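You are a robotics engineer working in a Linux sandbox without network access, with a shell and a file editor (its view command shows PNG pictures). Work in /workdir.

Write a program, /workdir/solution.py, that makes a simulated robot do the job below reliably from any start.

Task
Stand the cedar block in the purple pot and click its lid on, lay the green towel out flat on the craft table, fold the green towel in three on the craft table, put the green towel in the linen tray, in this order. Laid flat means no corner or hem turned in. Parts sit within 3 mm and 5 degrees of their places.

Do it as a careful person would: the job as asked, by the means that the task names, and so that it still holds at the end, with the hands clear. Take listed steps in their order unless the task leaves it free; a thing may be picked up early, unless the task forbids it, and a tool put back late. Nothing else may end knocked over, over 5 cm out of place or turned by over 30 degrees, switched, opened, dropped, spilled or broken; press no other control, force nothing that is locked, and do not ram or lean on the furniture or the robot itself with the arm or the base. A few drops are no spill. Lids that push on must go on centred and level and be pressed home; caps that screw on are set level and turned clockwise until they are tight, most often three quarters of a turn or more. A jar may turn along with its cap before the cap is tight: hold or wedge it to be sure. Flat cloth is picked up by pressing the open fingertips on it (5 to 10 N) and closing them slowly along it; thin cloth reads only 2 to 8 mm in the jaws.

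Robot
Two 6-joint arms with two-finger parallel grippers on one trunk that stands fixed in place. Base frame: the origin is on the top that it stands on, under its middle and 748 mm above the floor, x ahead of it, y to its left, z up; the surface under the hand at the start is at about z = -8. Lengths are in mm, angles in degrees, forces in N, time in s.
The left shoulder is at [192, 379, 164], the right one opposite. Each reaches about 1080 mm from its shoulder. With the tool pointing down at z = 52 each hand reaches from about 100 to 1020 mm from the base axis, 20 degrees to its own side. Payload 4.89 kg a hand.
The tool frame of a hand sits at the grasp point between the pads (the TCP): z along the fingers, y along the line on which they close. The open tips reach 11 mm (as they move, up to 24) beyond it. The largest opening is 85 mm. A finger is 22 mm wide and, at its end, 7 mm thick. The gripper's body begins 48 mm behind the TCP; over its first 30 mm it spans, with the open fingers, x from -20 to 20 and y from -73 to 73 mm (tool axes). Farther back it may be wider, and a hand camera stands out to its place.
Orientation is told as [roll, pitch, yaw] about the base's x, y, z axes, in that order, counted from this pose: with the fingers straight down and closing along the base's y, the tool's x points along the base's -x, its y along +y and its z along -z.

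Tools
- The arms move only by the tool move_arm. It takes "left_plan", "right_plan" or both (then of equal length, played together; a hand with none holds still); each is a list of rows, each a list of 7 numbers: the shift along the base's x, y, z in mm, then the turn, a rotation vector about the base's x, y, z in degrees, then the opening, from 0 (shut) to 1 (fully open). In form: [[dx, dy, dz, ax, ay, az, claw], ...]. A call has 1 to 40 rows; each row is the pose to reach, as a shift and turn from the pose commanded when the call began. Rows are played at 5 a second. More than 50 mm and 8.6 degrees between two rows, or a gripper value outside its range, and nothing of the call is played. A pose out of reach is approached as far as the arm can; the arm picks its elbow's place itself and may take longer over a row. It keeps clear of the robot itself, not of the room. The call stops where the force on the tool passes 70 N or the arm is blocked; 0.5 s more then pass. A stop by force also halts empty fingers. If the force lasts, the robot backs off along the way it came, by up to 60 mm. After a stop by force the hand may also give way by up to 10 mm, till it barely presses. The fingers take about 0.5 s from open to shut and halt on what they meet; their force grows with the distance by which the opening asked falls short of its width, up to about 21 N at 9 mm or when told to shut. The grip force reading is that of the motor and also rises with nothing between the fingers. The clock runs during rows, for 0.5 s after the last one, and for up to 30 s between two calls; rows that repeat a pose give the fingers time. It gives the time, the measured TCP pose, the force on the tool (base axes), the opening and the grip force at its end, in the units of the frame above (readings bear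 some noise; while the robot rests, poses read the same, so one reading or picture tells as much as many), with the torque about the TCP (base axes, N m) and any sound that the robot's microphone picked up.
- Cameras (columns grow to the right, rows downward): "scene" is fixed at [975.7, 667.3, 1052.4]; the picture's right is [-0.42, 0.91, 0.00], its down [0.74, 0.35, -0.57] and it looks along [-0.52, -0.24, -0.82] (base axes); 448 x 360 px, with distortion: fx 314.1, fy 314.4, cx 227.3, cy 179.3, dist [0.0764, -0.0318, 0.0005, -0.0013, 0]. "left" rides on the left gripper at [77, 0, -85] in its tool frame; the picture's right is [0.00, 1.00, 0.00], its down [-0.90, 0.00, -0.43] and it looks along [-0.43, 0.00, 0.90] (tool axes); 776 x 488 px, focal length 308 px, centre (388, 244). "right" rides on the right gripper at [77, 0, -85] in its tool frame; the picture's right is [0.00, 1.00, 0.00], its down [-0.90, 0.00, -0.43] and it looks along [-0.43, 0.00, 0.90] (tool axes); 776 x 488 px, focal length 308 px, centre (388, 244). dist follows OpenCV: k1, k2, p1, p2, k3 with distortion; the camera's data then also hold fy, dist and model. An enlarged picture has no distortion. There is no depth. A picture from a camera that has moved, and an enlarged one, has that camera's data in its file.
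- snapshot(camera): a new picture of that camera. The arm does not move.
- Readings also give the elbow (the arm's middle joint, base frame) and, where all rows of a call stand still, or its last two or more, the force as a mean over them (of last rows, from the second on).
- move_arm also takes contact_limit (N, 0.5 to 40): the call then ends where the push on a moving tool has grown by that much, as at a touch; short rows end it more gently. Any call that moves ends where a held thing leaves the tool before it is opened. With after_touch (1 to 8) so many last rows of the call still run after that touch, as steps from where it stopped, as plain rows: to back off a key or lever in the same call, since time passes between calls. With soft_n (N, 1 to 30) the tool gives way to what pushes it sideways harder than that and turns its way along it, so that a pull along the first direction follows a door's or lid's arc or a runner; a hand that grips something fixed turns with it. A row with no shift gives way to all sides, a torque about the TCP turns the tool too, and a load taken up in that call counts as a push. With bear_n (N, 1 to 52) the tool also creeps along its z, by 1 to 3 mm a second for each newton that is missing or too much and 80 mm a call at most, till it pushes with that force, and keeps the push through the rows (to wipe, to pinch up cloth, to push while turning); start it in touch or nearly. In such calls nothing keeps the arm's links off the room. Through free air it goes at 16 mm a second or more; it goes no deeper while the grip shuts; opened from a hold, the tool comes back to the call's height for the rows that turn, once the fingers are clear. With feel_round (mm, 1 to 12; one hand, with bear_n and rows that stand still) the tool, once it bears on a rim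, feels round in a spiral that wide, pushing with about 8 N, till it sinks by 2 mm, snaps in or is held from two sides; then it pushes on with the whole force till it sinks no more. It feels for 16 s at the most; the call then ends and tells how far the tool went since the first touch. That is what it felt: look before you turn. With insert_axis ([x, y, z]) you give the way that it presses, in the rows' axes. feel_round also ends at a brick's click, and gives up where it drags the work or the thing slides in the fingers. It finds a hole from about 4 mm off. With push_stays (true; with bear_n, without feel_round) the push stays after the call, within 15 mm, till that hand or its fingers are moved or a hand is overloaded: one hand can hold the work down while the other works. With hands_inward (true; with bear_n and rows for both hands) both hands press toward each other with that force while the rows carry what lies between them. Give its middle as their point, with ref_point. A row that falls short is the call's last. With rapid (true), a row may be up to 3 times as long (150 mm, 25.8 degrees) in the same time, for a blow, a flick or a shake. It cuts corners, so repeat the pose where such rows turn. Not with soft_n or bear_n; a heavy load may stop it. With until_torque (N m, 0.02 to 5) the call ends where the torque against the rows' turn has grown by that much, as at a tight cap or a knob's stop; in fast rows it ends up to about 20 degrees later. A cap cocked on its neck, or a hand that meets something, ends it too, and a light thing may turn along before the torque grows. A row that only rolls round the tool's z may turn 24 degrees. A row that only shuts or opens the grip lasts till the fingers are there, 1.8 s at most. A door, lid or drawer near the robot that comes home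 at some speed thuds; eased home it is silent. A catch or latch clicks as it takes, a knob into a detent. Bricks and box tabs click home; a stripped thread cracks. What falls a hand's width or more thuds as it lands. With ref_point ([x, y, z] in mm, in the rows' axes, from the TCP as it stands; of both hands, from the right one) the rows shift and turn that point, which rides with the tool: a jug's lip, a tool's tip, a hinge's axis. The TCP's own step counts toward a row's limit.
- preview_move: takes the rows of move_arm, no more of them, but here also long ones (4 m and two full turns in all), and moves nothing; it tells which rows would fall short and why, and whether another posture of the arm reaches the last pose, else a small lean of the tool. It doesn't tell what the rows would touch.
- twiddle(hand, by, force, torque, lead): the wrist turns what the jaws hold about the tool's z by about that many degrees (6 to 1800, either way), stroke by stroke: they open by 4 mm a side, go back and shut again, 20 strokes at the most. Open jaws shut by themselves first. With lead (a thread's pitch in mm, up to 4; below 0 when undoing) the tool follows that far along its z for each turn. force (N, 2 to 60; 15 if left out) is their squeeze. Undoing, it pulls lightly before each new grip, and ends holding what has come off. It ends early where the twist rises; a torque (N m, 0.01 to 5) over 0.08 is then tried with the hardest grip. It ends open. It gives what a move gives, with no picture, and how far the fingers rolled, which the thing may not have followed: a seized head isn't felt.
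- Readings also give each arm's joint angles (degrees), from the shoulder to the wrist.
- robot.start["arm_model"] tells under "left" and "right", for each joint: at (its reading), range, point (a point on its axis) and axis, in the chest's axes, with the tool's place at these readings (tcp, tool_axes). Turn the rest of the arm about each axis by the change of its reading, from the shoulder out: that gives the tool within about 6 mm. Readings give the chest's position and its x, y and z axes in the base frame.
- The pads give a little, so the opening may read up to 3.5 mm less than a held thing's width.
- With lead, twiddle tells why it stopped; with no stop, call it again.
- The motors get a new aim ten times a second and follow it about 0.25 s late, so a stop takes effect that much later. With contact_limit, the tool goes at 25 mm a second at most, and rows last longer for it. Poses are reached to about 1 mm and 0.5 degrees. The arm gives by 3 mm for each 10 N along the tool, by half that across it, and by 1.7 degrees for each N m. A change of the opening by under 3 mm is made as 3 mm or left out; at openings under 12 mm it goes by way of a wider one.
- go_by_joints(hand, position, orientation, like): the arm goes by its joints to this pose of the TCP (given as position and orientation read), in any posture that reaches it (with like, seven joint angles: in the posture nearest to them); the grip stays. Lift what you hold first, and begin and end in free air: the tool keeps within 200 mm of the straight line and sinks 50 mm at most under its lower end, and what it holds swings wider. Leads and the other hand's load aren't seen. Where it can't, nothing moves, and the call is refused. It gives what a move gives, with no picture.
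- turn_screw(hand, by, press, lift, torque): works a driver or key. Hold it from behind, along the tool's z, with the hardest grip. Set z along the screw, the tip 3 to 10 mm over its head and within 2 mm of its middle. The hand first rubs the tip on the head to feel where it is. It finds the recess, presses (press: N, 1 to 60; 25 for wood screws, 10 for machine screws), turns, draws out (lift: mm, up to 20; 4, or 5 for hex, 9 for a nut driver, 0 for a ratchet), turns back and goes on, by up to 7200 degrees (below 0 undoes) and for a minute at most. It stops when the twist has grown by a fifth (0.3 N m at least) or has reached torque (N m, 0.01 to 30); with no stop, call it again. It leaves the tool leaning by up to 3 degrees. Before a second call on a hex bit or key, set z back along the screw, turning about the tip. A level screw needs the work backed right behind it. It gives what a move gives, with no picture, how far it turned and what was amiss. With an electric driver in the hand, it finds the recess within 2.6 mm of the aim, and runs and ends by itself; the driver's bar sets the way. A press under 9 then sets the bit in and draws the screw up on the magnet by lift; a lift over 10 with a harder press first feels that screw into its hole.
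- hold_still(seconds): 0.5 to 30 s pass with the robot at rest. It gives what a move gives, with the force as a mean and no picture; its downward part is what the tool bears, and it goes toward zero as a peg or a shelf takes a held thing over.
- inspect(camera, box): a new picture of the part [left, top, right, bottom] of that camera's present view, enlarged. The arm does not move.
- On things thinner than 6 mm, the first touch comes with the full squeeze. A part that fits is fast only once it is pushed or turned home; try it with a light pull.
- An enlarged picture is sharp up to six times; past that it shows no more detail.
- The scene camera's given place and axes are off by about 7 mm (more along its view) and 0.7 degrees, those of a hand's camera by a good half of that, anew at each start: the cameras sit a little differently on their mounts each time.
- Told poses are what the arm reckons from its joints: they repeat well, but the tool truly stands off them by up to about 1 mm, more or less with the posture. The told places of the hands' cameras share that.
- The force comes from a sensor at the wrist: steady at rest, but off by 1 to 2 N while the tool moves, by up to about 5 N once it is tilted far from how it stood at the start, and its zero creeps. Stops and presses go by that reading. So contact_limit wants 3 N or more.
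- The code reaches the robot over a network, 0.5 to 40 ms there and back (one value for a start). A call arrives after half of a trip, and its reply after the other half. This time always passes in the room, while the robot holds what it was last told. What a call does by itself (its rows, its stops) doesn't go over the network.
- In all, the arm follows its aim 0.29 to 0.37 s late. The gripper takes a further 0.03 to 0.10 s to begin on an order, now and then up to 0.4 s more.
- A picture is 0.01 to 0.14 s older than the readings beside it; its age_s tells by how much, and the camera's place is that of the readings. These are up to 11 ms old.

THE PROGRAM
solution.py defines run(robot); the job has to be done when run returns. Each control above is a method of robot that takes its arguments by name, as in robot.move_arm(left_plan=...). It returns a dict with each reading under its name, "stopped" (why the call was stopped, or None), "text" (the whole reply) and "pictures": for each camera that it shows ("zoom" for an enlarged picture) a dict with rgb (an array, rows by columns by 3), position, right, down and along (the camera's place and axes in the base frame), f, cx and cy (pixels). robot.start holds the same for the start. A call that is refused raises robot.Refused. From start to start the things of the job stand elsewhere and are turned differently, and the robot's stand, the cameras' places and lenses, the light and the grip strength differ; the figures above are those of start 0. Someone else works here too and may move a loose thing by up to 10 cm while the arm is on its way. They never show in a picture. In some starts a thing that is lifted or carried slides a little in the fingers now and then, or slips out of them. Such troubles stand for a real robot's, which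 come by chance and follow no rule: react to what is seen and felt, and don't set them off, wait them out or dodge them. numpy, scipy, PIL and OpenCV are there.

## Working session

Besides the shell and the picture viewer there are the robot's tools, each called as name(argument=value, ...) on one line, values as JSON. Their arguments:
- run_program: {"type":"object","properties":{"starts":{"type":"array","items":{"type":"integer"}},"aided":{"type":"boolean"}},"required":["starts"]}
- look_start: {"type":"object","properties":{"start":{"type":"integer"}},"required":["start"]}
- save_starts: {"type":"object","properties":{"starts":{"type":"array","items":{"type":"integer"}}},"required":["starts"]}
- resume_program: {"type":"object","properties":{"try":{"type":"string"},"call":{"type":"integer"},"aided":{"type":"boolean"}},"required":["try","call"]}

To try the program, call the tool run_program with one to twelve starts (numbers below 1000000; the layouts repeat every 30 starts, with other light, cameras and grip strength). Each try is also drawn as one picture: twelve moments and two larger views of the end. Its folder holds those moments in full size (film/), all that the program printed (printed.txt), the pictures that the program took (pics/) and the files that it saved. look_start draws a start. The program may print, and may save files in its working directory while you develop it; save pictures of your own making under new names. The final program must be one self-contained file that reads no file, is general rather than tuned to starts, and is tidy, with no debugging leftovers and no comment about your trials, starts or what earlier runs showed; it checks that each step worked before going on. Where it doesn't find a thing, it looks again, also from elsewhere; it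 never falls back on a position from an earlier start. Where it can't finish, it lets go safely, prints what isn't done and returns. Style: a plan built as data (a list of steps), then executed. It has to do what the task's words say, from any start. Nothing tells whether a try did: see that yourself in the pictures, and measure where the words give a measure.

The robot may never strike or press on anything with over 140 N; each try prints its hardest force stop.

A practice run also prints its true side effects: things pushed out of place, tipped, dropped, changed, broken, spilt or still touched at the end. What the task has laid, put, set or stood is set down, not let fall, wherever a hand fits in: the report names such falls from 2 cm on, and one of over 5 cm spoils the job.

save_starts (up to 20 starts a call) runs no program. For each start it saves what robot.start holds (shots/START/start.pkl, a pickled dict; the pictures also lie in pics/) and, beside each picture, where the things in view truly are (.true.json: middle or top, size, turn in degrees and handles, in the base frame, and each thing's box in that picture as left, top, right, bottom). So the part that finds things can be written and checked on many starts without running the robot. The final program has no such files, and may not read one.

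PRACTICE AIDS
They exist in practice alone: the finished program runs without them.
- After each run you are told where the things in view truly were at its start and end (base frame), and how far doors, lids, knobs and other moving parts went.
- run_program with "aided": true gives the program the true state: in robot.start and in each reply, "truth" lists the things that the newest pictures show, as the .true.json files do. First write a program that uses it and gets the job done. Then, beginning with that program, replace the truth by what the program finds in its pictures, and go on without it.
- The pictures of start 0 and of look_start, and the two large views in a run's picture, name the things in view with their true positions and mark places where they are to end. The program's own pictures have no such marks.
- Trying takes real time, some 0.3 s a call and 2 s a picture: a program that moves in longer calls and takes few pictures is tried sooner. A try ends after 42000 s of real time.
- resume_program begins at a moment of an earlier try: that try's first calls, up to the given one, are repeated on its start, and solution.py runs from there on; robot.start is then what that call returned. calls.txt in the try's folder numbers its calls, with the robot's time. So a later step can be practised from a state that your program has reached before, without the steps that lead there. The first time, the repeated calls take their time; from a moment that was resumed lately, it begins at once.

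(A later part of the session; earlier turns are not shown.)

```bash
cd /workdir && sed -n 620,1120p solution.py
```

```text
    def reaching(self, hand, tips, axes, opening=None):
        """The pose for these fingertips, leaned toward the arm's foot or away from it as its reach calls for."""
        shoulder = at(self.base[hand], self.reading['chest position'][2])

        def wrist_of(pose):
            return pose.tcp - self.WRIST_TO_TCP * pose.axes[:, 2]

        def too_near(pose):
            wrist = wrist_of(pose)
            return gap(wrist, shoulder) < np.interp(wrist[2], *self.NEAREST_WRIST) + 0.09 * gap(wrist, pose.tcp)

        def too_far(pose):
            wrist = wrist_of(pose)
            normal = at(heading(self.easy_yaw(hand, wrist) + 90), 0)
            arm = wrist + self.WRIST_LINK * unit(np.cross(normal, pose.axes[:, 2])) - shoulder
            return np.linalg.norm(np.cross(arm, normal)) > self.ARM_LENGTH

        pose = tips_at(tips, axes, opening)
        sideways = axes[:, 0] * np.sign(axes[:2, 0] @ (wrist_of(pose) - shoulder)[:2])    # keeps both fingertips level
        amiss, toward = (too_near, sideways) if too_near(pose) else (too_far, shoulder - tips)
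        for lean in range(2, 60, 2):
            if amiss(pose):
                pose = tips_at(tips, tool_axes(0, (toward, lean)) @ FINGERS_DOWN @ axes, opening)
        return pose

    def _track(self, ways, step, turn):
        """Poses from the present ones through the ways, never farther apart than step and turn."""
        def numbers(hand, pose):
            yaw, tilt = self.yaw_and_tilt(hand, pose.tcp, pose.axes)
            return np.array([*pose.tcp, *tilt[:2], yaw, pose.opening], float)

        def pose_of(v):
            return Pose(v[:3], Rotation.from_rotvec(at(v[3:5], 0), degrees=True).as_matrix() @ tool_axes(v[5]), v[6])

        hands = [hand for hand in HANDS if any(hand in way for way in ways)]
        now = {hand: Pose(self.tcp(hand), self.axes(hand), self.asked[hand]) for hand in hands}
        track = []
        for way in ways:
            goal = {hand: Pose(*(old if new is None else new for old, new in zip(now[hand], way.get(hand, Pose()))))
                    for hand in hands}
            spans = {hand: (numbers(hand, now[hand]), numbers(hand, goal[hand])) for hand in hands}
            count = math.ceil(max(max(np.linalg.norm(b[:3] - a[:3]) / step,
                                      (np.linalg.norm(b[3:5] - a[3:5]) + abs(b[5] - a[5])) / turn, 1)
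                                  for a, b in spans.values()))
            track += [{hand: pose_of(a + (b - a) * i / count) for hand, (a, b) in spans.items()}
                      for i in range(1, count + 1)]
            now = goal
        return track

    def _rows(self, hand, poses):
        turn = np.zeros(3)
        for pose in poses:
            short = turn_between(self.axes(hand), pose.axes)
            turn = min(short, short - 360 * unit(short), key=lambda way: np.linalg.norm(way - turn))    # past a half turn
            yield [*map(float, (*pose.tcp - self.tcp(hand), *turn, np.clip(pose.opening / FULL_OPENING, 0, 1)))]

    def _plans(self, track):
        return {hand + '_plan': list(self._rows(hand, [poses[hand] for poses in track])) for hand in track[0]}

    def can_reach(self, *ways):
        try:
            reply = self.robot.preview_move(**self._plans(self._track(ways, 250.0, 45.0)))
        except self.robot.Refused:
            return False
        return 'every row is in reach' in reply['text']

    def move(self, *ways, step=45.0, turn=7.5, rest=0, **options):
        """Goes through the ways, each a {hand: Pose}. Tells whether a touch that was asked for ended it."""
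        track = self._track(ways, step, turn)
        track += track[-1:] * rest
        for first in range(0, max(len(track) - 1, 1), self.ROWS_PER_CALL - 1):      # the calls overlap by a row
            piece = track[first:first + self.ROWS_PER_CALL]
            try:
                self.reading = self.robot.move_arm(**self._plans(piece), **options)
            except self.robot.Refused as refusal:
                raise Trouble(f'a move was refused: {refusal}') from refusal
            self.asked.update({hand: pose.opening for hand, pose in piece[-1].items()})
            if self.reading.get('heard'):
                self.sounds.append(str(self.reading['heard']))
            why = self.reading['stopped']
            if why and 'left the tool' in why:
                raise Slipped('what was held slipped from the fingers')
            if why and 'contact_limit' in options:
                return True
            if why:
                raise Trouble(why)
            short = max(np.linalg.norm(self.tcp(hand) - pose.tcp) for hand, pose in piece[-1].items())
            if 'out of reach' in self.reading['text'] and short > 5:
                raise Barred('a pose was out of reach')
        return False

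    def sink(self, hand, pose, spare=0.0, limit=4):
        """Goes gently down to a pose and gives the height left at a touch. An early touch is felt twice."""
        left = math.inf
        for _ in range(4):
            touched = self.move({hand: pose}, step=limit * 0.6, contact_limit=limit)
            before, left = left, self.tcp(hand)[2] - pose.tcp[2]
            if not touched or left < spare or before - left < 1:
                break
        return left

    def raised(self, hand, point, height):
        """A point lifted to a height at least; near the end of the arm's reach it is also drawn in."""
        rise = max(0.0, height - point[2])
        out = point[:2] - self.base[hand]
        return at(point[:2] - unit(out) * np.clip(np.linalg.norm(out) - 840, 0, 0.4 * rise), point[2] + rise)

    def route(self, goals, height):
        """Ways that lead up to a safe height of the TCP, across and down to the goals."""
        return ({hand: Pose(self.raised(hand, self.tcp(hand), height)) for hand in goals},
                {hand: pose._replace(tcp=self.raised(hand, pose.tcp, height)) for hand, pose in goals.items()},
                goals)

    def travel(self, *routes, **options):
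        """Takes the first of the routes that the arms can follow all the way."""
        for ways in routes:
            if self.can_reach(*ways):
                return self.move(*ways, **options)
        raise Barred('the way is barred or out of reach')

    def back_off(self, hand, height):
        """Lifts a hand clear, by a slanting way if the robot itself bars the straight one."""
        for aside in ((0, 0), (60, 0), (40, -60 * SIDE[hand]), (0, 60 * SIDE[hand])):
            way = {hand: Pose(self.raised(hand, self.tcp(hand), height) + at(aside, 0))}
            if self.can_reach(way):
                return self.move(way, step=20)
        raise Trouble('the hand could not be lifted clear')

    def shift(self, hand, by, opening=None, **options):
        return self.move({hand: Pose(self.tcp(hand) + by, None, opening)}, **options)

    def set_opening(self, hand, opening):
        self.move({hand: Pose(opening=opening)}, rest=1)

    def look(self, hand):
        return View(self.robot.snapshot(camera=hand)['pictures'][hand], self.mount[hand])


# ---------------------------------------------------------------- the work place

TABLE_GRID = Grid((60, -800), (860, 800), 2.0)
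SURVEY_CAMERAS = {'left': (420, 240, 505), 'right': (420, -300, 505)}
PARKED = {'left': (480, 330, 540), 'right': (480, -400, 400)}
SAFE_HEIGHT = 170.0
NEAREST_WORK = 135.0        # the hands meet the robot's mast if they work closer in than this


class Bench:
    """What is known of the table and of the things on it."""

    def __init__(self, arms):
        self.arms = arms
        self.table = 0.0
        self.views = {}
        self.top = self.tray = self.bare = self.free = None

    def on_table(self, place):
        return bool(self.top.holds(place, 10))

    def park(self, hand):
        pose = Pose(np.array(PARKED[hand], float), tool_axes(0))
        self.arms.move(*self.arms.route({hand: pose}, SAFE_HEIGHT))

    def survey(self):
        poses = {hand: camera_at(np.array(SURVEY_CAMERAS[hand], float), 0, 22) for hand in HANDS}
        self.arms.move(*self.arms.route(poses, 300), rest=1)
        self.views = {hand: self.arms.look(hand) for hand in HANDS}
        self.draw_map()

    def mosaic(self, z):
        """Both survey pictures as one, each on its own side unless it glares; the cells shown, and those burnt out."""
        grid, (left, right) = TABLE_GRID, self.views.values()
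        by_left, by_right = left.visible(grid, z), right.visible(grid, z)
        prefer_left = grid.points(z)[..., 1] > 0 if left.glaring == right.glaring else right.glaring
        use_left = by_left & (~by_right | prefer_left)
        image = np.where(use_left[..., None], left.from_above(grid, z), right.from_above(grid, z))
        burnt = np.where(use_left, *(view.glaring & view.burnt(grid, z) for view in (left, right)))
        return image, by_left | by_right, burnt

    def draw_map(self):
        """Notes the table, the tray, and how far each spot is from anything (bare) or anything but the towel (free)."""
        grid = TABLE_GRID
        image, seen, burnt = self.mosaic(self.table)
        self.top = self.top or find_table(image, seen, burnt, grid)
        inside = self.top.holds(grid.points(0))
        self.tray = find_tray(self.mosaic(self.table + TRAY_HEIGHT)[0], grid, self.top) or self.tray
        wood, seen = is_wood(image, 1), seen & ~burnt
        if self.tray:
            wood &= ~self.tray.holds(grid.points(0))
            seen |= self.tray.holds(grid.points(0))
        views = [view for view in self.views.values() if not view.glaring] or self.views.values()
        cloth = grown(np.any([towel_mask(view, grid, self.table, self.tray) for view in views], axis=0), 4)
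        cloth = cv2.fillPoly(cloth, outlines(cloth), 1).astype(bool)
        self.bare, self.free = (cv2.distanceTransform(1 - opened(taken, 2), cv2.DIST_L2, 5) * grid.cell
                                for taken in (~wood | ~inside, seen & inside & ~wood & ~cloth))

    def room(self, points):
        """How far the points keep from the tray's walls and, outside the tray, from anything but the towel."""
        room = TABLE_GRID.read(self.free, points)
        if self.tray:
            depth = self.tray.depth(points)
            room = np.where(depth > 0, depth - TRAY_WALL, np.minimum(room, -depth))
        return float(room.min())

    def lane(self):
        """The roomiest place for the flat towel, lengthwise away from the robot."""
        def merit(box):
            corners = box.corners()
            room = TABLE_GRID.read(self.free, np.vstack([box.rim(), box._replace(width=100.0).rim()])).min()
            to_edge = self.top.length / 2 - self.top.local(corners)[:, 0].max()
            to_robot = corners[:, 0].min() - NEAREST_WORK
            to_arms = min(gap(corner, foot) for corner in corners for foot in self.arms.base.values())
            return (min(room, 70) + min(to_edge - 12, to_robot, 60) + 0.4 * min(to_arms, 250)
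                    - 1.5 * abs(bearing(box.along)) - 0.03 * abs(box.centre[1]))

        return max((Box(np.array([x, y], float), heading(angle), TOWEL_LENGTH, TOWEL_WIDTH)
                    for x in range(370, 490, 8) for y in range(-220, 221, 10) for angle in range(-16, 17, 4)), key=merit)

    def feel_table(self):
        """Finds the table's height by touching a bare spot of it."""
        arms = self.arms
        self.survey()
        away = np.linalg.norm(TABLE_GRID.points(0)[..., :2] - (450, -50), axis=2)
        spot = TABLE_GRID.place(cv2.minMaxLoc(np.minimum(self.bare, 90) - 0.15 * away)[3])
        self.park('left')
        arms.move(*arms.route({'right': tips_at(at(spot, 25), tool_axes(0), 0)}, SAFE_HEIGHT))
        if arms.sink('right', tips_at(at(spot, -40), tool_axes(0))) < 2:
            raise Trouble('the table was not felt')
        self.table = arms.tips('right')[2]
        arms.shift('right', 60 * UP)


# ---------------------------------------------------------------- block, pot and lid

Grip = namedtuple('Grip', 'wide tight depth lift seat')     # seat: the part's top above the pot's rim
GRIPS = {BLOCK: Grip(wide=44.0, tight=22.0, depth=13.0, lift=34.0, seat=POT_FLOOR + BLOCK.height - POT.height),
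         LID: Grip(wide=74.0, tight=53.0, depth=16.0, lift=41.0, seat=SHUT_POT_HEIGHT - POT.height)}
CALIBRATION_VIEWS = ((-70, 25, 250, 0), (-70, 0, 185, 130), (20, 10, 240, 0), (20, 35, 225, 0),
                     (110, 25, 220, -40), (110, 0, 185, 130))       # yaw, slant, height, the lid's distance ahead
PART_TRAVEL = 130.0


class Potter:
    """Does the work on the pot with the right hand; the parts stand too close to the left arm's foot."""

    HAND = 'right'

    def __init__(self, arms, bench):
        self.arms, self.bench = arms, bench
        self.tops = {}

    def go(self, pose, height=PART_TRAVEL, **options):
        self.arms.move(*self.arms.route({self.HAND: pose}, self.bench.table + height), rest=1, **options)

    def can_go(self, *poses):
        first, *others = ({self.HAND: pose} for pose in poses)
        return self.arms.can_reach(*self.arms.route(first, self.bench.table + PART_TRAVEL), *others)

    def look(self):
        """Takes a picture and notes the parts in it. The pot is measured best from straight above."""
        view = self.arms.look(self.HAND)
        reach = 1.3 * (view.origin[2] - self.bench.table)
        grid = Grid(view.origin - reach, view.origin + reach, 1.5)
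        found = find_parts(view, grid, self.bench.table, self.tops.get(POT))
        found = {part: top for part, top in found.items() if self.bench.on_table(top)}
        for part, top in found.items():
            moved = part not in self.tops or gap(top, self.tops[part]) > 4
            if moved or part is not POT or gap(top, view.origin) < 15:
                self.tops[part] = top
        return found

    def look_down_on(self, place, height):
        for yaw, slant in ((0, 20), (-45, 20), (-70, 15), (-70, 30), (60, 10), (-70, 42)):
            pose = camera_at(at(place, self.bench.table + height), yaw, slant)
            if self.can_go(pose):
                self.go(pose)
                return self.look()
        return {}

    def search(self, part):
        """Finds a part: where it or the others were last seen, else wherever a survey shows its like."""
        if self.tops:
            near = self.tops.get(part, self.tops.get(POT, self.tops.get(LID)))
            for aside, height in (((0, 0), 185), ((0, -50), 290), ((80, -30), 200)):      # a glare passes from aside
                found = self.look_down_on(near[:2] + aside, height)
                if part in found:
                    return found
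            self.bench.park(self.HAND)
            self.bench.survey()
            self.bench.park('left')
        for view in self.bench.views.values():
            purple, cedar = spot_parts(view, TABLE_GRID, self.bench.table)
            for spot in cedar if part is BLOCK else purple:
                found = self.look_down_on(spot, 230) if self.bench.on_table(spot) else {}
                if part in found:
                    return found
        raise Trouble(f'the {part.name} was not found')

    def calibrate(self):
        """Finds how the camera sits on the hand, from pictures of the lid's holes taken all round."""
        arms, table = self.arms, self.bench.table
        self.search(LID)
        lid, sightings = self.tops[LID], []
        for yaw, slant, height, ahead in CALIBRATION_VIEWS:
            pose = camera_at(at(lid[:2] - ahead * heading(yaw), table + height), yaw, slant)
            if self.can_go(pose):
                self.go(pose, 100)
                view = arms.look(self.HAND)
                vents = find_vents(view, lid, lid[2])
                if vents:
                    sightings.append((view.picture, view.pixel(at(vents[0], lid[2]))))
        if len(sightings) < 4:
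            raise Trouble('the lid was not seen from enough sides')
        fits = [fit_mount(sightings, at(lid, table + foot + LID.height)) for foot in (0, BOARD_THICKNESS)]
        mount, lid, miss, _ = min(fits, key=lambda fit: fit[3])
        if miss > 1.2:
            raise Trouble('the pictures of the lid disagree')
        arms.mount[self.HAND], self.tops[LID] = mount, lid

    def grip_pose(self, part, top, axes, opening=None):
        """The pose that holds a part by its upper edge; leaning fingers take it deeper, near their low corner."""
        dip = axes[2, 0]
        corner = -dip * FINGER_HALF_WIDTH * axes[:2, 0]
        level = top[2] - GRIPS[part].depth - 8 * abs(dip)
        if part is BLOCK and gap(top, self.tops[POT]) < POT_MOUTH_RADIUS:
            level = max(level, self.tops[POT][2] + 0.3)     # the fingers do not fit into the pot
        return tips_at(at(top[:2] - corner, level), axes, opening)

    def choose_axes(self, part, tops):
        """The most upright way to hold a part that reaches these places and keeps off the other parts."""
        def clear(yaw):
            reach = (GRIPS[part].wide / 2 + 5) * heading(yaw + 90)
            return all(gap(top[:2] + side * reach, other_top) > other.width / 2 + 14
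                       for top in tops for side in (1, -1) for other, other_top in self.tops.items()
                       if other is not part and gap(top, other_top) > 15)

        for lean in (0, 8, 16, 24, 32, 40):
            for yaw in filter(clear, (-85, -65, -45, -20, 5, 30, 55, 80, 105)):
                homeward = heading(yaw) * np.sign(heading(yaw) @ (self.arms.base[self.HAND] - tops[0][:2]))
                if lean > 16 and homeward @ heading(yaw) < 0:
                    continue
                axes = tool_axes(yaw, (homeward, lean))
                poses = [self.grip_pose(part, top + UP * rise, axes, GRIPS[part].wide)
                         for top in tops for rise in (50, -5, 50)]
                if self.can_go(*poses):
                    return axes
        raise Trouble(f'the {part.name} is out of reach')

    def seat(self, part):
        """Where the middle of a part's top belongs."""
        return self.tops[POT] + GRIPS[part].seat * UP

    def pick(self, part):
        """Closes the fingers on a part, after a last look from right above it. Gives the tool's axes."""
        arms, grip, confirmed = self.arms, GRIPS[part], False
        for _ in range(5):
            expected = self.tops[part]
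            axes = self.choose_axes(part, [expected, self.seat(part)])
            self.go(self.grip_pose(part, expected + 38 * UP, axes, FULL_OPENING), 90)
            if part not in self.look() and not confirmed:       # moved, or only hidden by the fingers' shadow
                confirmed = gap(self.search(part)[part], expected) < 3
            elif gap(self.tops[part], expected) < 8:
                break
        else:
            raise Trouble(f'the {part.name} does not stay put')
        top = self.tops[part]
        arms.move({self.HAND: self.grip_pose(part, top + 25 * UP, axes, grip.wide)}, rest=2)
        if arms.sink(self.HAND, self.grip_pose(part, top, axes)) > 4:
            raise Trouble(f'the fingers met something beside the {part.name}')
        arms.set_opening(self.HAND, grip.tight)
        if arms.opening(self.HAND) < part.width - 4.5:
            raise Trouble(f'the {part.name} was missed')
        return axes

    def put_on_pot(self, part):
        """Takes a part and sets it into or onto the pot. If it shifts in the grip, it goes back to its place."""
        arms, hand = self.arms, self.HAND
        axes = self.pick(part)
        home = arms.tcp(hand)
        offset = home - self.tops[part]
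        offset -= axes[:, 1] * (offset @ axes[:, 1])
        level = self.tops[POT][2] - POT.height + GRIPS[part].lift + part.height + offset[2]
        if gap(self.tops[part], self.tops[POT]) < 12:
            level = home[2] + (3 if part is BLOCK else 12)
            arms.move({hand: Pose(at(home, level))}, step=4)
            steady = True
        else:
            arms.move({hand: Pose(at(home, level))}, step=8)
            steady = self.approach_pot(part, axes, offset)
        if steady:
            seat = self.seat(part) + offset
            arms.move({hand: Pose(at(seat, level), axes)}, step=15, rest=1)
            over_rim = tips_at(self.tops[POT] + 0.3 * UP, axes).tcp[2]
            arms.sink(hand, Pose(at(seat, max(seat[2] - 3, over_rim) if part is BLOCK else seat[2] - 3), axes), 5)
            steady = arms.tcp(hand)[2] - seat[2] < 12
        if not steady:
            arms.move({hand: Pose(at(arms.tcp(hand), level))}, {hand: Pose(at(home, level), axes)}, step=15)
            arms.sink(hand, Pose(home - 2 * UP, axes), 4)
        for play in (1, 7):
            arms.set_opening(hand, part.width + play)
        arms.shift(hand, 35 * UP, step=12)
        if steady:
            self.tops[part] = self.seat(part)

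    def approach_pot(self, part, axes, offset):
        """Carries a part to beside the pot for a last look. Tells whether both are where they should be."""
        arms, hand = self.arms, self.HAND
        for aside in (42, 42, 70, 42):
            expected = self.tops[POT]
            beside = expected[:2] + offset[:2] - (part.width / 2 + aside) * unit(axes[:2, 0])
            arms.move({hand: Pose(at(beside, arms.tcp(hand)[2]), axes)}, step=15, rest=1)
            view = arms.look(hand)
            found = find_parts(view, Grid(expected - 150, expected + 150, 1.5), self.bench.table)
            if POT in found and gap(found[POT], expected) < 4:
                held = arms.tcp(hand) - offset
                seen = (find_vents(view, held, held[2]) if part is LID
                        else find_circle(view, held, held[2], part.width / 2, 10))
                return seen is not None and gap(seen[0], held) < 3.5
            self.tops[POT] = found.get(POT, expected)
        return False

    def block_is_centred(self):
        """Looks straight down into the pot."""
        for _ in range(3):
            expected = self.tops.get(POT)
            found = self.search(POT)
            if expected is not None and gap(found[POT], expected) < 10:
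                break
        return BLOCK in found and gap(found[BLOCK], found[POT]) < 1.3

    def stand_block(self):
        for _ in range(7):
            if self.block_is_centred():
                return
            if BLOCK not in self.tops:
                self.search(BLOCK)
            self.put_on_pot(BLOCK)
        raise Trouble('the block does not stand in the middle of the pot')

    def press_lid(self):
        """Presses on the middle of the lid with shut fingertips, harder and harder, until it clicks."""
        arms, top = self.arms, self.tops[LID]
        axes = self.choose_axes(LID, [top])
        self.go(tips_at(top + 15 * UP, axes, 0), 90)
        if arms.sink(self.HAND, tips_at(top - 6 * UP, axes), 15) > 1:
            for push in (15, 25, 38, 52):
                arms.move({self.HAND: Pose()}, rest=5, bear_n=push)
                if self.clicked():
                    break
        arms.shift(self.HAND, 60 * UP, step=15)

    def clicked(self):
        return any('snap' in sound or 'click' in sound for sound in self.arms.sounds)

    def click_lid(self):
        for _ in range(5):
            self.search(LID)
            lid = self.tops[LID]
            on_pot = lid[2] > self.bench.table + SHUT_POT_HEIGHT - 3
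            if on_pot and self.clicked():
                return
            if on_pot and (gap(lid, self.tops[POT]) < 3 or gap(lid, self.tops[POT]) > 25):
                self.press_lid()
                continue
            if not on_pot:
                self.stand_block()
            self.arms.sounds.clear()
            self.put_on_pot(LID)
        raise Trouble('the lid has not clicked on')

    def let_go(self):
        """After a mishap: sets down what is still held, opens the fingers and lifts them clear."""
        arms, hand = self.arms, self.HAND
        if arms.opening(hand) > arms.asked[hand] + 1.5:
            arms.sink(hand, Pose(at(arms.tcp(hand), self.bench.table + TIP_REACH)), 10)
        arms.set_opening(hand, min(FULL_OPENING, arms.opening(hand) + 12))
        arms.back_off(hand, self.bench.table + PART_TRAVEL)


# ---------------------------------------------------------------- handling cloth

DIAGONAL = math.hypot(TOWEL_LENGTH, TOWEL_WIDTH)
LEAST_DIAGONAL, LEAST_HEM = DIAGONAL - 80, TOWEL_WIDTH - 58     # between two hands that hold these taut
CLOTH = 5.0                 # the height of one layer
HELD_OPENING = 1.7          # the jaws read at least this with cloth between them
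FINGER_ROOM = 21.0
CLOTH_GRID = Grid((60, -720), (860, 620), 1.5)
Bite = namedtuple('Bite', 'place inward')       # the inner finger stays at the place, the other slides up to it


def trailing_curve(count=9):
    """Shares of a hanging cloth's length, forward and up from its lower end, that lay it down under a light pull."""
    return [((1 - up ** 1.3) ** (1 / 1.3), up) for up in np.cos(np.linspace(0, math.pi / 2, count)).clip(0)]


class ClothHands:
    """Looks at the towel, pinches, carries and releases it. Heights are those of the fingertips above the table."""

    def __init__(self, arms, bench):
        self.arms, self.bench = arms, bench
        self.lane = None
```

```bash
cd /workdir && sed -n 1120,1700p solution.py
```

```text
        self.lane = None
        self.eye = 'right'      # the hand whose camera takes the pictures of the whole towel
        self.outline = None     # as last seen, until the towel is touched again
        self.twist = {}         # for each hand, its yaw less the bearing in which the cloth leaves its fingers

    def choose_lane(self):
        self.bench.park('right')
        self.bench.survey()
        self.lane = self.bench.lane()
        left, right = (view.exposure.mean() for view in self.bench.views.values())
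        self.eye = 'left' if right > max(1.18, left + 0.15) else 'right'

    def spot(self, hand, x, aside=0.0):
        """A place along the lane. Near the robot a hand keeps out of the other arm's way."""
        place = self.lane.place((x - self.lane.centre[0]) / self.lane.along[0])
        limit = min(-5, 260 - x) + 0.35 * min(0, SIDE[hand] * aside)
        return np.array([x, SIDE[hand] * max(SIDE[hand] * (place[1] + aside), limit)])

    def stand_aside(self, hand):
        arms = self.arms
        pose = Pose(at(self.lane.place(20, SIDE[hand] * 480), 380), tool_axes(-SIDE[hand] * 45), FULL_OPENING)
        if np.linalg.norm(arms.tcp(hand) - pose.tcp) > 10:
            up, *across = arms.route({hand: pose}, self.bench.table + SAFE_HEIGHT)
            dodges = [{hand: Pose(arms.raised(hand, arms.tcp(hand), self.bench.table + 90) + (ahead, SIDE[hand] * 130, 0))}
                      for ahead in (0, 60, -60)]
            arms.travel(*((first, *across) for first in (up, *dodges)))

    def clear_the_way(self, hand):
        """Gets the other hand aside; this one, which is empty, makes room for that if need be."""
        try:
            self.stand_aside(OTHER[hand])
        except Barred:
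            self.stand_aside(hand)
            self.stand_aside(OTHER[hand])

    def view_of(self, hand, place, height, yaws, slants=(10, 0, -12, -24)):
        """A picture with a place in the middle of what the fingers leave clear. Yaws count toward the other hand."""
        arms, table = self.arms, self.bench.table
        for slant in slants:
            high, behind = height * heading(10 - slant)
            for yaw in -SIDE[hand] * np.array(yaws):
                pose = camera_at(at(place[:2] - behind * heading(yaw), table + high), yaw, slant)
                ways = arms.route({hand: pose}, table + SAFE_HEIGHT)
                if arms.can_reach(*ways):
                    arms.move(*ways, rest=1)
                    return arms.look(hand)
        raise Trouble('the camera could not be brought over the towel')

    def towel_in(self, views, floor=0.0):
        return find_towel(views, CLOTH_GRID, self.bench.table + floor + CLOTH, self.bench.top, self.bench.tray)

    def find(self, place=None, floor=0.0, anew=False):
        """The towel's outline, wherever it lies. Both hands are empty."""
        if anew or self.outline is None:
            self.clear_the_way(self.eye)
            place, views = self.lane.centre if place is None else place, []
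            for yaws in ((90, 45), (90, 45), (0, 45)):
                views.insert(0, self.view_of(self.eye, place, 510, yaws))
                outline, whole = self.towel_in(views, floor)
                if outline is None:
                    self.bench.survey()
                    self.stand_aside(OTHER[self.eye])
                    outline, whole = self.towel_in(self.bench.views.values(), floor)
                if outline is None:
                    raise Trouble('the towel was not found')
                if whole:
                    break
                place = outline.centre
            self.outline = outline
        return self.outline

    def corner_near(self, hand, place, merit):
        """Looks down on a place and gives the corner of the towel that scores best there, if any scores above zero."""
        for height, yaws in ((320, (70, 30, 110)), (420, (30, 110, 70))):
            view = self.view_of(hand, place, height, yaws, (-2, -14, -26))
            outline, _ = self.towel_in([view])
            hidden = grown(~view.visible(CLOTH_GRID, self.bench.table + CLOTH), 10)
            corners = [c for c in outline.corners if not CLOTH_GRID.read(hidden, c.place)] if outline else []
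            if corners and max(map(merit, corners)) > 0:
                corner = max(corners, key=merit)
                return corner
        return None

    def pose(self, hand, place, height, trail, lean=0.0, opening=None, drag=None):
        """A pose with the cloth leaving the fingers along `trail`, and the tool's top leaning the way it drags."""
        drag = -trail if drag is None else drag
        wrist = place + drag * Arms.WRIST_TO_TCP * math.sin(math.radians(lean))
        axes = tool_axes(self.arms.possible_yaw(hand, wrist, bearing(trail) + self.twist[hand]), (drag, lean))
        return self.arms.reaching(hand, at(place, self.bench.table + height), axes, opening)

    def face(self, hand, trail):
        """Chooses which finger is the inner one, so that the hand's camera ends up on its own side."""
        self.twist[hand] = nearest(bearing(trail) + 90, -SIDE[hand] * 70, 180) - bearing(trail)

    def room_for(self, bite, opening=48.0):
        """How far the open fingers keep from other things; zero near the table's edge or the robot."""
        fingers = np.linspace(bite.place, bite.place - (opening + 4) * bite.inward, 8)
        if not self.bench.top.holds(bite.place, -25) or fingers[:, 0].mean() < NEAREST_WORK - 5:
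            return 0.0
        return self.bench.room(fingers)

    def hand_for(self, place):
        return 'left' if place[1] > max(self.spot('left', place[0], -120)[1], -200) else 'right'

    def pinch(self, bites, opening=48.0, floor=0.0, push=7):
        """Presses the open fingertips on the cloth and closes them along it. With no floor given, it is felt for."""
        arms = self.arms

        def poses(height, aside=0):
            return {hand: self.pose(hand, place - inward * opening / 2 + (0, SIDE[hand] * aside), (floor or 0) + height,
                                    inward, 4, opening) for hand, (place, inward) in bites.items()}

        under_other_arm = (*arms.route(poses(75, 150), self.bench.table + 140), poses(45, 70), poses(30))
        arms.travel(arms.route(poses(75), self.bench.table + 140), under_other_arm)
        self.outline = None
        if floor is None:
            for hand, pose in poses(2).items():
                arms.sink(hand, pose, 6, limit=push + 3)
        else:
            arms.move(poses(14), poses(6), poses(2), step=25)
        start = {hand: arms.tcp(hand) for hand in bites}
        arms.move(*({hand: Pose(start[hand] + at(bite.inward * (opening - jaws) / 2, 0), None, jaws)
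                     for hand, bite in bites.items()}
                    for jaws in (opening, opening, *np.linspace(opening, 0, round(opening / 5) + 1), 0)), bear_n=push)
        if any(arms.opening(hand) < HELD_OPENING for hand in bites):
            raise Trouble('the fingers did not catch the towel')

    def holds(self, hand):
        return self.arms.asked[hand] < 1 < self.arms.opening(hand)

    def carry(self, *ways, step=25.0, **options):
        touched = self.arms.move(*ways, step=step, **options)
        if not all(self.holds(hand) for way in ways for hand in way):
            raise Slipped('the towel slipped from the fingers')
        return touched

    def stretch(self, poses_at, least, most):
        """Draws the hands apart until the cloth between them is taut. Gives their distance."""
        span = 0.0
        for _ in range(3):
            touched = self.carry(poses_at(most), step=5, contact_limit=3)
            before, span = span, gap(self.arms.tips('left'), self.arms.tips('right'))
            if not touched or span > least or span - before < 8:
                break
        return span

    def release(self, trails, opening=36.0, iron=0.0):
        """Opens the jaws with the inner finger at rest, strokes outward over the hem, and lifts off."""
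        arms = self.arms
        start = {hand: (arms.tips(hand), arms.axes(hand)) for hand in trails}

        def poses(out, up):
            return {hand: arms.reaching(hand, tips + at(-out * trails[hand], up), axes, opening)
                    for hand, (tips, axes) in start.items()}

        opened_up = poses(opening / 2, 0)
        off = poses(opening / 2 + iron, 0), poses(opening / 2 + iron, 30), poses(opening / 2, 90)
        if not arms.can_reach(opened_up, *off):
            opened_up = dict.fromkeys(trails, Pose(opening=opening))
            off = [{hand: Pose(arms.raised(hand, arms.tcp(hand), arms.tcp(hand)[2] + 90)) for hand in trails}]
        arms.move(opened_up, step=opening / 6, rest=1)
        arms.move(*off, step=15)

    def trail_out(self, holder, high, low, past_edge):
        """Lets the towel hang from one hand and trails it along the lane to the table's edge. Gives the way it went."""
        edge = self.bench.top.place(self.bench.top.length / 2)[0]
        near, far = self.spot(OTHER[holder], 175), self.spot(holder, min(edge + past_edge, 750))
        out = unit(far - near)

        def pose(place, height):
            return {holder: self.pose(holder, place, height, -out)}

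        self.carry(pose(near + 170 * out, high - 60), pose(near + 80 * out, high + 10), pose(near, high), rest=2)
        self.carry(pose(near + 170 * out, high - 70), pose(far, low))
        return out

    def put_down(self):
        """After a mishap: frees the empty hands, and lays down in the lane what is still held."""
        arms, table = self.arms, self.bench.table
        self.outline = None
        held = [hand for hand in HANDS if self.holds(hand) and arms.tips(hand)[2] > table + 45]
        for hand in sorted(HANDS, key=lambda hand: -gap(arms.tcp(hand), arms.base[hand])):     # the upper arm first
            if hand not in held[:1] and arms.asked[hand] < FULL_OPENING:
                arms.set_opening(hand, max(arms.asked[hand], 30))
                arms.back_off(hand, table + 140)
        for hand in held[:1]:
            try:
                self.stand_aside(OTHER[hand])
                self.release({hand: -self.trail_out(hand, 530, 15, -120)}, iron=15)
            except Barred:
                arms.sink(hand, tips_at(at(arms.tips(hand), table + 25), arms.axes(hand)), 30, limit=10)
                self.release({hand: -self.lane.along})


# ---------------------------------------------------------------- laying out, folding and stowing the towel

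FLAT_LENGTH, FLAT_WIDTH = 494.0, 292.0      # between the rounded corners of the towel as it lies
HEM_INSET = 35.0
CREASE_INSET = 55.0
CARRY_HEIGHT = TRAY_HEIGHT + 40             # of the hanging towel's lower edge
FOLD_GAP = 15.0                             # the first flap stops this far short of the second crease


class Folder(ClothHands):
    """The steps of the work on the towel."""

    def __init__(self, arms, bench):
        super().__init__(arms, bench)
        self.next_end = 1       # the end, far (1) or near (-1), by which the towel is best taken up again
        self.tried = []         # the corners gone for first, one for each try
        self.passed = None      # the outline that the last finished step left

    def regroup(self):
        """After a mishap: lets go, and tells whether the towel still lies as the last finished step left it."""
        self.put_down()
        return all(abs(self.passed.depth(point)) < 16 for point in self.find().points[::5])

    def accept(self, outline, length, width, leeway, complaint):
        if outline.flaw(length, width) > leeway:
            raise Trouble(complaint)
        self.passed = outline

    def handy(self, bite):
        """Whether one hand can take the crumpled towel there."""
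        return self.room_for(bite, 56) > FINGER_ROOM and gap(bite.place, self.arms.base[self.hand_for(bite.place)]) > 270

    def take_first_corner(self, outline):
        """Lifts the towel by the corner that sticks out most. Gives the hand that holds it, or None if no corner is free."""
        def bite_at(corner):
            return Bite(corner.place + 40 * corner.inward, corner.inward)

        corners = [corner for corner in outline.corners if self.handy(bite_at(corner))]
        if not corners:
            return None
        rough = max(corners, key=lambda c: (gap(c.place, outline.centre) - 1.5 * max(0, c.angle - 100)
                                            - 200 * sum(gap(c.place, tried) < 30 for tried in self.tried[-3:])))
        self.tried.append(rough.place)
        hand = self.hand_for(bite_at(rough).place)
        self.clear_the_way(hand)
        corner = self.corner_near(hand, rough.place, lambda c: 35 - gap(c.place, rough.place))
        if corner is None:
            raise Trouble('the corner is not where it was')
        self.lift(hand, bite_at(corner if self.handy(bite_at(corner)) else rough), outline.centre)
        return hand

    def drag_into_lane(self, outline):
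        """Takes the towel wherever the fingers have room and lays it down in the lane."""
        bites = [Bite(outline.centre + share * (point - outline.centre), heading(angle))
                 for point in outline.points[::10] for share in (0.2, 0.45, 0.7) for angle in (0, 90, 180, 270)]
        bites = [bite for bite in bites if self.handy(bite) and outline.depth(bite.place) > 10]
        if not bites:
            raise Trouble('there is no room to take the towel')
        bite = max(bites, key=lambda b: (min(self.room_for(b, 56), 35) + min(outline.depth(b.place - 28 * b.inward), 25)
                                         + 0.05 * gap(b.place, outline.centre)))
        hand = self.hand_for(bite.place)
        self.clear_the_way(hand)
        self.lift(hand, bite, outline.centre)
        self.put_down()

    def lift(self, hand, bite, over):
        self.face(hand, -self.lane.along)
        self.pinch({hand: bite}, 56, floor=None)
        self.carry({hand: self.pose(hand, bite.place + 20 * bite.inward, 110, bite.inward)},
                   {hand: self.pose(hand, (bite.place + 2 * over) / 3, 350, bite.inward)})

    def diagonal(self, holder, span, height, aside=0.0):
        """Both hands in line along the lane, the holder being the farther one."""
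        helper = OTHER[holder]
        near, far = (self.spot(hand, x, SIDE[holder] * aside) for hand, x in ((helper, 180), (holder, 730)))
        middle, out = (near + far) / 2, unit(far - near)
        return {holder: self.pose(holder, middle + out * span / 2, height, -out),
                helper: self.pose(helper, middle - out * span / 2, height, out)}

    def take_opposite_corner(self, holder):
        """Trails the towel out; the other hand takes its tip and stretches it. Gives the span held, zero if no tip shows."""
        helper = OTHER[holder]
        for high, low in ((570, 260), (420, 70)):
            out = self.trail_out(holder, high, low, 25)
            held = self.arms.tips(holder)[:2]
            tip = self.corner_near(helper, held - 320 * out, lambda c: (held - c.place) @ out - 235)
< truncated lines 281-287 >
... 240, 400), 310))
                return self.stretch(lambda span: self.diagonal(holder, span, 310), LEAST_DIAGONAL, DIAGONAL - 10)
            self.stand_aside(helper)
        return 0.0

    def take_short_hem(self, holder, span):
        """Lays the towel, held by its diagonal, to one side; the helper changes to the corner next to the holder's."""
        arms, helper, side = self.arms, OTHER[holder], SIDE[holder]
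        self.carry(self.diagonal(holder, span - 12, 280, -135), step=20, rest=2)
        self.carry(self.diagonal(holder, span - 12, 225, -110), self.diagonal(holder, span - 12, 35, 95), step=20)
        held = arms.tips(holder)[:2]
        out = unit(held - arms.tips(helper)[:2])
        self.release({helper: out})
        expected = held - 140 * out - side * 225 * left_of(out)
        corner = self.corner_near(helper, expected, lambda c: 170 - gap(c.place, expected) - 2 * abs(c.angle - 90))
        bite = corner and Bite(corner.place + 36 * corner.inward, corner.inward)
        if not corner or not 170 < gap(corner.place, held) < TOWEL_WIDTH + 10 or self.room_for(bite) < 12:
            raise Trouble('the corner next to the held one was not found')
        self.face(helper, corner.inward)
        self.pinch({helper: bite})

    def lay(self, way, slant, insets, span=None):
        """Lifts the towel, held so far in from a short hem, and trails it along the lane, outward (way 1) or inward.

        The cloth leaves the fingers at this slant to the lane. Its free hem has to touch down moving forward.
        With no span given, that is felt for; a hem that comes out short is twisted, and the towel is not laid.
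        """
        arms, lane, hang = self.arms, self.lane, TOWEL_LENGTH
        trails = {hand: heading(bearing(-way * lane.along) + SIDE[hand] * way * slant) for hand in HANDS}
        lean = 20 if way > 0 else 5

        def hem(ahead, height, tilt=0.0, width=None):
            shares = {hand: 1 - inset / hang for hand, inset in insets.items()}
            return {hand: self.pose(hand, lane.place(way * (share * ahead - hang / 2), SIDE[hand] * (width or span) / 2),
                                    share * height, trails[hand], tilt, drag=way * lane.along)
                    for hand, share in shares.items()}

        here = way * lane.local((arms.tips('left') + arms.tips('right')) / 2)[0] + hang / 2
        self.carry({hand: Pose(arms.tcp(hand) + 60 * UP) for hand in HANDS})
        self.carry(hem(here - 100, 320, width=span or 215), hem(140, hang + 48, width=span or 215))
        if span is None:
            span = self.stretch(lambda width: hem(140, hang + 48, width=width), LEAST_HEM, TOWEL_WIDTH)
            if span < LEAST_HEM:
                self.carry(hem(220, 320, width=215))
                return False
            span -= 6
        start = -min(38, lane.place(-way * hang / 2)[0] - NEAREST_WORK + 20)
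        self.carry(hem(start, hang + 38, 0.75 * lean), step=15, rest=4)
        self.carry(*(hem((start + 24) * (1 - ahead) + (hang + 4) * ahead, 7.5 + (hang - 4) * up, lean * (1 - up / 4))
                     for ahead, up in trailing_curve()), step=20)
        self.release(trails, iron=25)
        return True

    def lay_from_heap(self, outline):
        """Works from corner to corner until the hands hold a diagonal, then a short hem, and lays the towel by that.

        The first corner may be only a fold, so from the second try on the hands change over at least once.
        """
        holder = self.take_first_corner(outline)
        if holder is None:
            self.drag_into_lane(outline)
            return
        self.next_end = 1
        for changes in range(6):
            span = self.take_opposite_corner(holder)
            if not span:
                break
            if span > LEAST_DIAGONAL and (changes or len(self.tried) == 1):
                self.take_short_hem(holder, span)
                if self.lay(1, 45, {holder: 42, OTHER[holder]: 24}):
                    return
            else:
                self.carry(self.diagonal(holder, max(span - 60, 240), 110))
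            self.release({holder: -self.lane.along})
            self.stand_aside(holder)
            holder = OTHER[holder]
        self.put_down()

    def hem_bites(self, corners, inward):
        """Bites just inside both corners of a short hem."""
        return {hand: Bite(corners[hand] + HEM_INSET * inward + 14 * unit(corners[OTHER[hand]] - corners[hand]), inward)
                for hand in HANDS}

    def lay_by_end(self, outline):
        """Lays the towel anew by the corners of a short hem, if one lies free. The two ends take turns."""
        choices = {}
        for first, second in outline.ends():
            inward = left_of(unit(second.place - first.place))
            way = 1 if inward @ self.lane.along < 0 else -1
            bites = self.hem_bites(dict(zip(HANDS[::-way], (first.place, second.place))), inward)
            if min(map(self.room_for, bites.values())) > FINGER_ROOM and abs(inward @ self.lane.along) > 0.7:
                choices[way] = bites
        if not choices:
            return False
        way = max(choices, key=lambda way: way == self.next_end)
        self.next_end = -way
        for hand in HANDS:
            self.face(hand, -way * self.lane.along)
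        self.pinch(choices[way])
        self.lay(way, 0, dict.fromkeys(HANDS, HEM_INSET), gap(self.arms.tips('left'), self.arms.tips('right')) + 2)
        return True

    def lies_flat(self, outline, leeway):
        """Whether the whole towel shows, on the table, off other things and within the hands' reach."""
        clear = TABLE_GRID.read(self.bench.free, outline.points).min() > 10
        placed = self.bench.top.holds(outline.points, 4).all() and outline.points[:, 0].min() > NEAREST_WORK - 20
        return outline.flaw(FLAT_LENGTH, FLAT_WIDTH) < leeway and clear and placed

    def lay_flat(self):
        by_end = 0
        for _ in range(8):
            outline = self.find()
            if self.lies_flat(outline, 12 + 1.5 * by_end):
                self.passed = outline
                return
            if by_end < 3 and self.lay_by_end(outline):
                by_end += 1
            else:
                by_end = 0
                self.lay_from_heap(outline)
        raise Trouble('the towel does not lie flat')

    def fold_over(self, corners, forward, travel, floor):
        """Takes a short hem by its corners and turns it over, so that it comes to lie that far forward."""
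        arc, tilt = 95.0, 45.0
        inboard = {hand: unit(corners[OTHER[hand]] - corners[hand]) for hand in HANDS}
        bites = self.hem_bites(corners, forward)
        run = travel - 2 * HEM_INSET

        def poses(ahead, height, lean=tilt, slack=3.0, opening=None):
            return {hand: self.pose(hand, bite.place + ahead * forward + slack * inboard[hand], height, forward,
                                    lean - 4, opening, drag=forward) for hand, bite in bites.items()}

        for hand in HANDS:
            self.face(hand, forward)
        self.pinch(bites)
        self.next_end = 1 if forward @ self.lane.along > 0 else -1
        self.carry(*(poses(run * (1 - math.cos(math.pi * u)) / 2, arc * math.sin(math.pi * u) + u * (floor + 20),
                           tilt * min(1, 1.5 * u)) for u in np.linspace(0, 1, 13)[1:]))
        self.arms.move(poses(run, floor + 20, opening=25))
        self.arms.move(poses(run + 20, floor + 25, slack=-7), poses(run + 20, floor + 90, slack=-7),
                       poses(run, floor + 130, 4, -7), step=25)

    def hems(self, outline):
        """The corners of the far and the near end, by hand, and the way from the near end to the far one."""
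        quad = sorted(outline.quad(), key=lambda corner: corner @ self.lane.along)
        near, far = (dict(zip(HANDS, sorted(end, key=lambda corner: -corner @ self.lane.across)))
                     for end in (quad[:2], quad[2:]))
        return far, near, (sum(far.values()) - sum(near.values())) / 2

    def fold_far_third(self):
        far, _, out = self.hems(self.find())
        length = np.linalg.norm(out)
        travel = length * 2 / 3 - FOLD_GAP
        self.fold_over(far, -unit(out), travel, CLOTH)
        self.accept(self.find(), length - travel / 2, FLAT_WIDTH, 25, 'the first fold came out crooked')

    def fold_near_third(self):
        _, near, out = self.hems(self.find())
        self.fold_over(near, unit(out), np.linalg.norm(out) - 12, 3 * CLOTH)
        self.accept(self.find(floor=CLOTH), FLAT_WIDTH, FLAT_LENGTH / 3, 28, 'the second fold came out crooked')

    def locate_tray(self):
        """A fresh look at the tray from above, and a new survey if it is not near where it was."""
        bench = self.bench
        for _ in range(4):
            self.clear_the_way('right')
            expected = bench.tray
            if expected:
                view = self.view_of('right', expected.centre, 480, (90, 45, 0))
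                image = view.from_above(TABLE_GRID, bench.table + TRAY_HEIGHT)
                bench.tray = find_tray(image, TABLE_GRID, expected._replace(length=500.0, width=500.0))
                if bench.tray and gap(bench.tray.centre, expected.centre) < 25:
                    return bench.tray
            bench.survey()
        raise Trouble('the linen tray was not found')

    def crease(self, span, middle, trail, height, lean=0.0):
        """Both hands on the folded towel's first crease."""
        return {hand: self.pose(hand, middle - SIDE[hand] * left_of(trail) * span / 2, height, trail, lean)
                for hand in HANDS}

    def ways_into(self, tray, span, width):
        """Ways, within both arms' reach, that bring the hanging towel over the tray and trail it sideways into it."""
        hang = width - CREASE_INSET
        shifts = [(0, 0), (20, 0), (-18, 14), (20, 14), (20, -14)]
        if gap(tray.place(span / 2, -30), self.arms.base['left']) > 1010:
            shifts.insert(0, shifts.pop(2))
        for room_to_open, (ahead, leftward) in product((30, 0), shifts):
            begin = leftward + width / 2
            ways = [self.crease(span, tray.place(ahead, begin + 10), tray.across, hang + CARRY_HEIGHT),
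                    *(self.crease(span, tray.place(ahead, begin - (hang + 10) * along), tray.across, 18 + hang * up, 10)
                      for along, up in trailing_curve())]
            beyond = tray.place(ahead, begin - hang - 10 - room_to_open)
            if self.arms.can_reach(*ways, *(self.crease(span, beyond, tray.across, up, 10) for up in (18, 110))):
                return ways
        raise Trouble('the linen tray is out of reach')

    def carry_into(self, tray, outline):
        """Lifts the folded towel by both ends of its first crease, which keeps its flaps shut, and lays it in the tray."""
        arms = self.arms
        far, _, out = self.hems(outline)
        inward, width = -unit(out), np.linalg.norm(out)
        hang, span = width - CREASE_INSET, gap(*far.values()) - 56
        start = sum(far.values()) / 2 + CREASE_INSET * inward
        for hand in HANDS:
            self.face(hand, inward)
        lift = [self.crease(span, start + 0.8 * hang * (1 - along) * inward, inward, 10 + hang * up)
                for along, up in trailing_curve(5)[::-1]]
        carry = [self.crease(span, middle, -heading(angle), hang + CARRY_HEIGHT)
                 for middle, angle in zip(np.linspace(start + 0.8 * hang * inward, tray.place(40, 240), 6),
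                                          np.linspace(bearing(out), bearing(-tray.across), 6))]
        self.pinch({hand: Bite(start - SIDE[hand] * left_of(inward) * span / 2, inward) for hand in HANDS}, 56, CLOTH, 9)
        self.carry(*lift, *carry, step=20, rest=1)
        images = [arms.look(hand).from_above(TABLE_GRID, self.bench.table + TRAY_HEIGHT) for hand in HANDS]
        seen = fit_tray(images, TABLE_GRID, tray, 108, 108, 20, 4)
        if seen and gap(seen.centre, tray.centre) > 15:
            tray = self.bench.tray = seen
        self.carry(*self.ways_into(tray, span, width), step=15)
        self.release(dict.fromkeys(HANDS, tray.across), opening=40, iron=6)

    def lies_stowed(self):
        towel, tray = self.find(self.bench.tray.centre, 3 * CLOTH, anew=True), self.locate_tray()
        return towel.flaw(FLAT_WIDTH, FLAT_LENGTH / 3) < 45 and tray.holds(towel.points, 3).all()

    def stow(self):
        tray, towel = self.locate_tray(), self.find(floor=CLOTH, anew=True)
        if not tray.holds(towel.centre):
            self.carry_into(tray, towel)
        if not self.lies_stowed():
            raise Trouble('the towel does not lie neatly in the tray')

    def regroup_at_tray(self):
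        """Like regroup; a towel that has come to lie neatly in the tray is unspoilt too."""
        return self.regroup() or (self.locate_tray().holds(self.find().centre) and self.lies_stowed())


# ---------------------------------------------------------------- the plan

# After a mishap the plan goes back by so many steps, unless `recover` finds the earlier work unspoilt.
Step = namedtuple('Step', 'goal action recover back')
TRIES_PER_STEP = 8


def make_plan(robot):
    arms = Arms(robot)
    bench = Bench(arms)
    potter, folder = Potter(arms, bench), Folder(arms, bench)
    return [Step('feel for the table', bench.feel_table, potter.let_go, 0),
            Step('set the camera right', potter.calibrate, potter.let_go, 0),
            Step('stand the cedar block in the pot', potter.stand_block, potter.let_go, 0),
            Step('click the lid on', potter.click_lid, potter.let_go, 0),
            Step('find room for the towel', folder.choose_lane, potter.let_go, 0),
            Step('lay the towel out flat', folder.lay_flat, folder.put_down, 0),
            Step('fold its far third over', folder.fold_far_third, folder.regroup, 1),
            Step('fold its near third over', folder.fold_near_third, folder.regroup, 2),
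            Step('put it in the linen tray', folder.stow, folder.regroup_at_tray, 3)]


def recover(step):
    for _ in range(3):
        try:
            return step.recover()
        except Trouble as trouble:
            print(f'while letting go: {trouble}')
    return False


def execute(plan):
    """Runs the steps in order, going back after a mishap. Gives the steps that were left undone."""
    index, mishaps = 0, [0] * len(plan)
    while index < len(plan) and max(mishaps) < TRIES_PER_STEP:
        step = plan[index]
        try:
            step.action()
            index += 1
        except Trouble as trouble:
            print(f'{step.goal}: {trouble}')
            mishaps[index] += 1
            if not recover(step):
                index -= step.back
    return plan[index:]


def run(robot):
    undone = execute(make_plan(robot))
    print('Not done: ' + '; '.join(step.goal for step in undone) if undone else 'All steps are done.')
```

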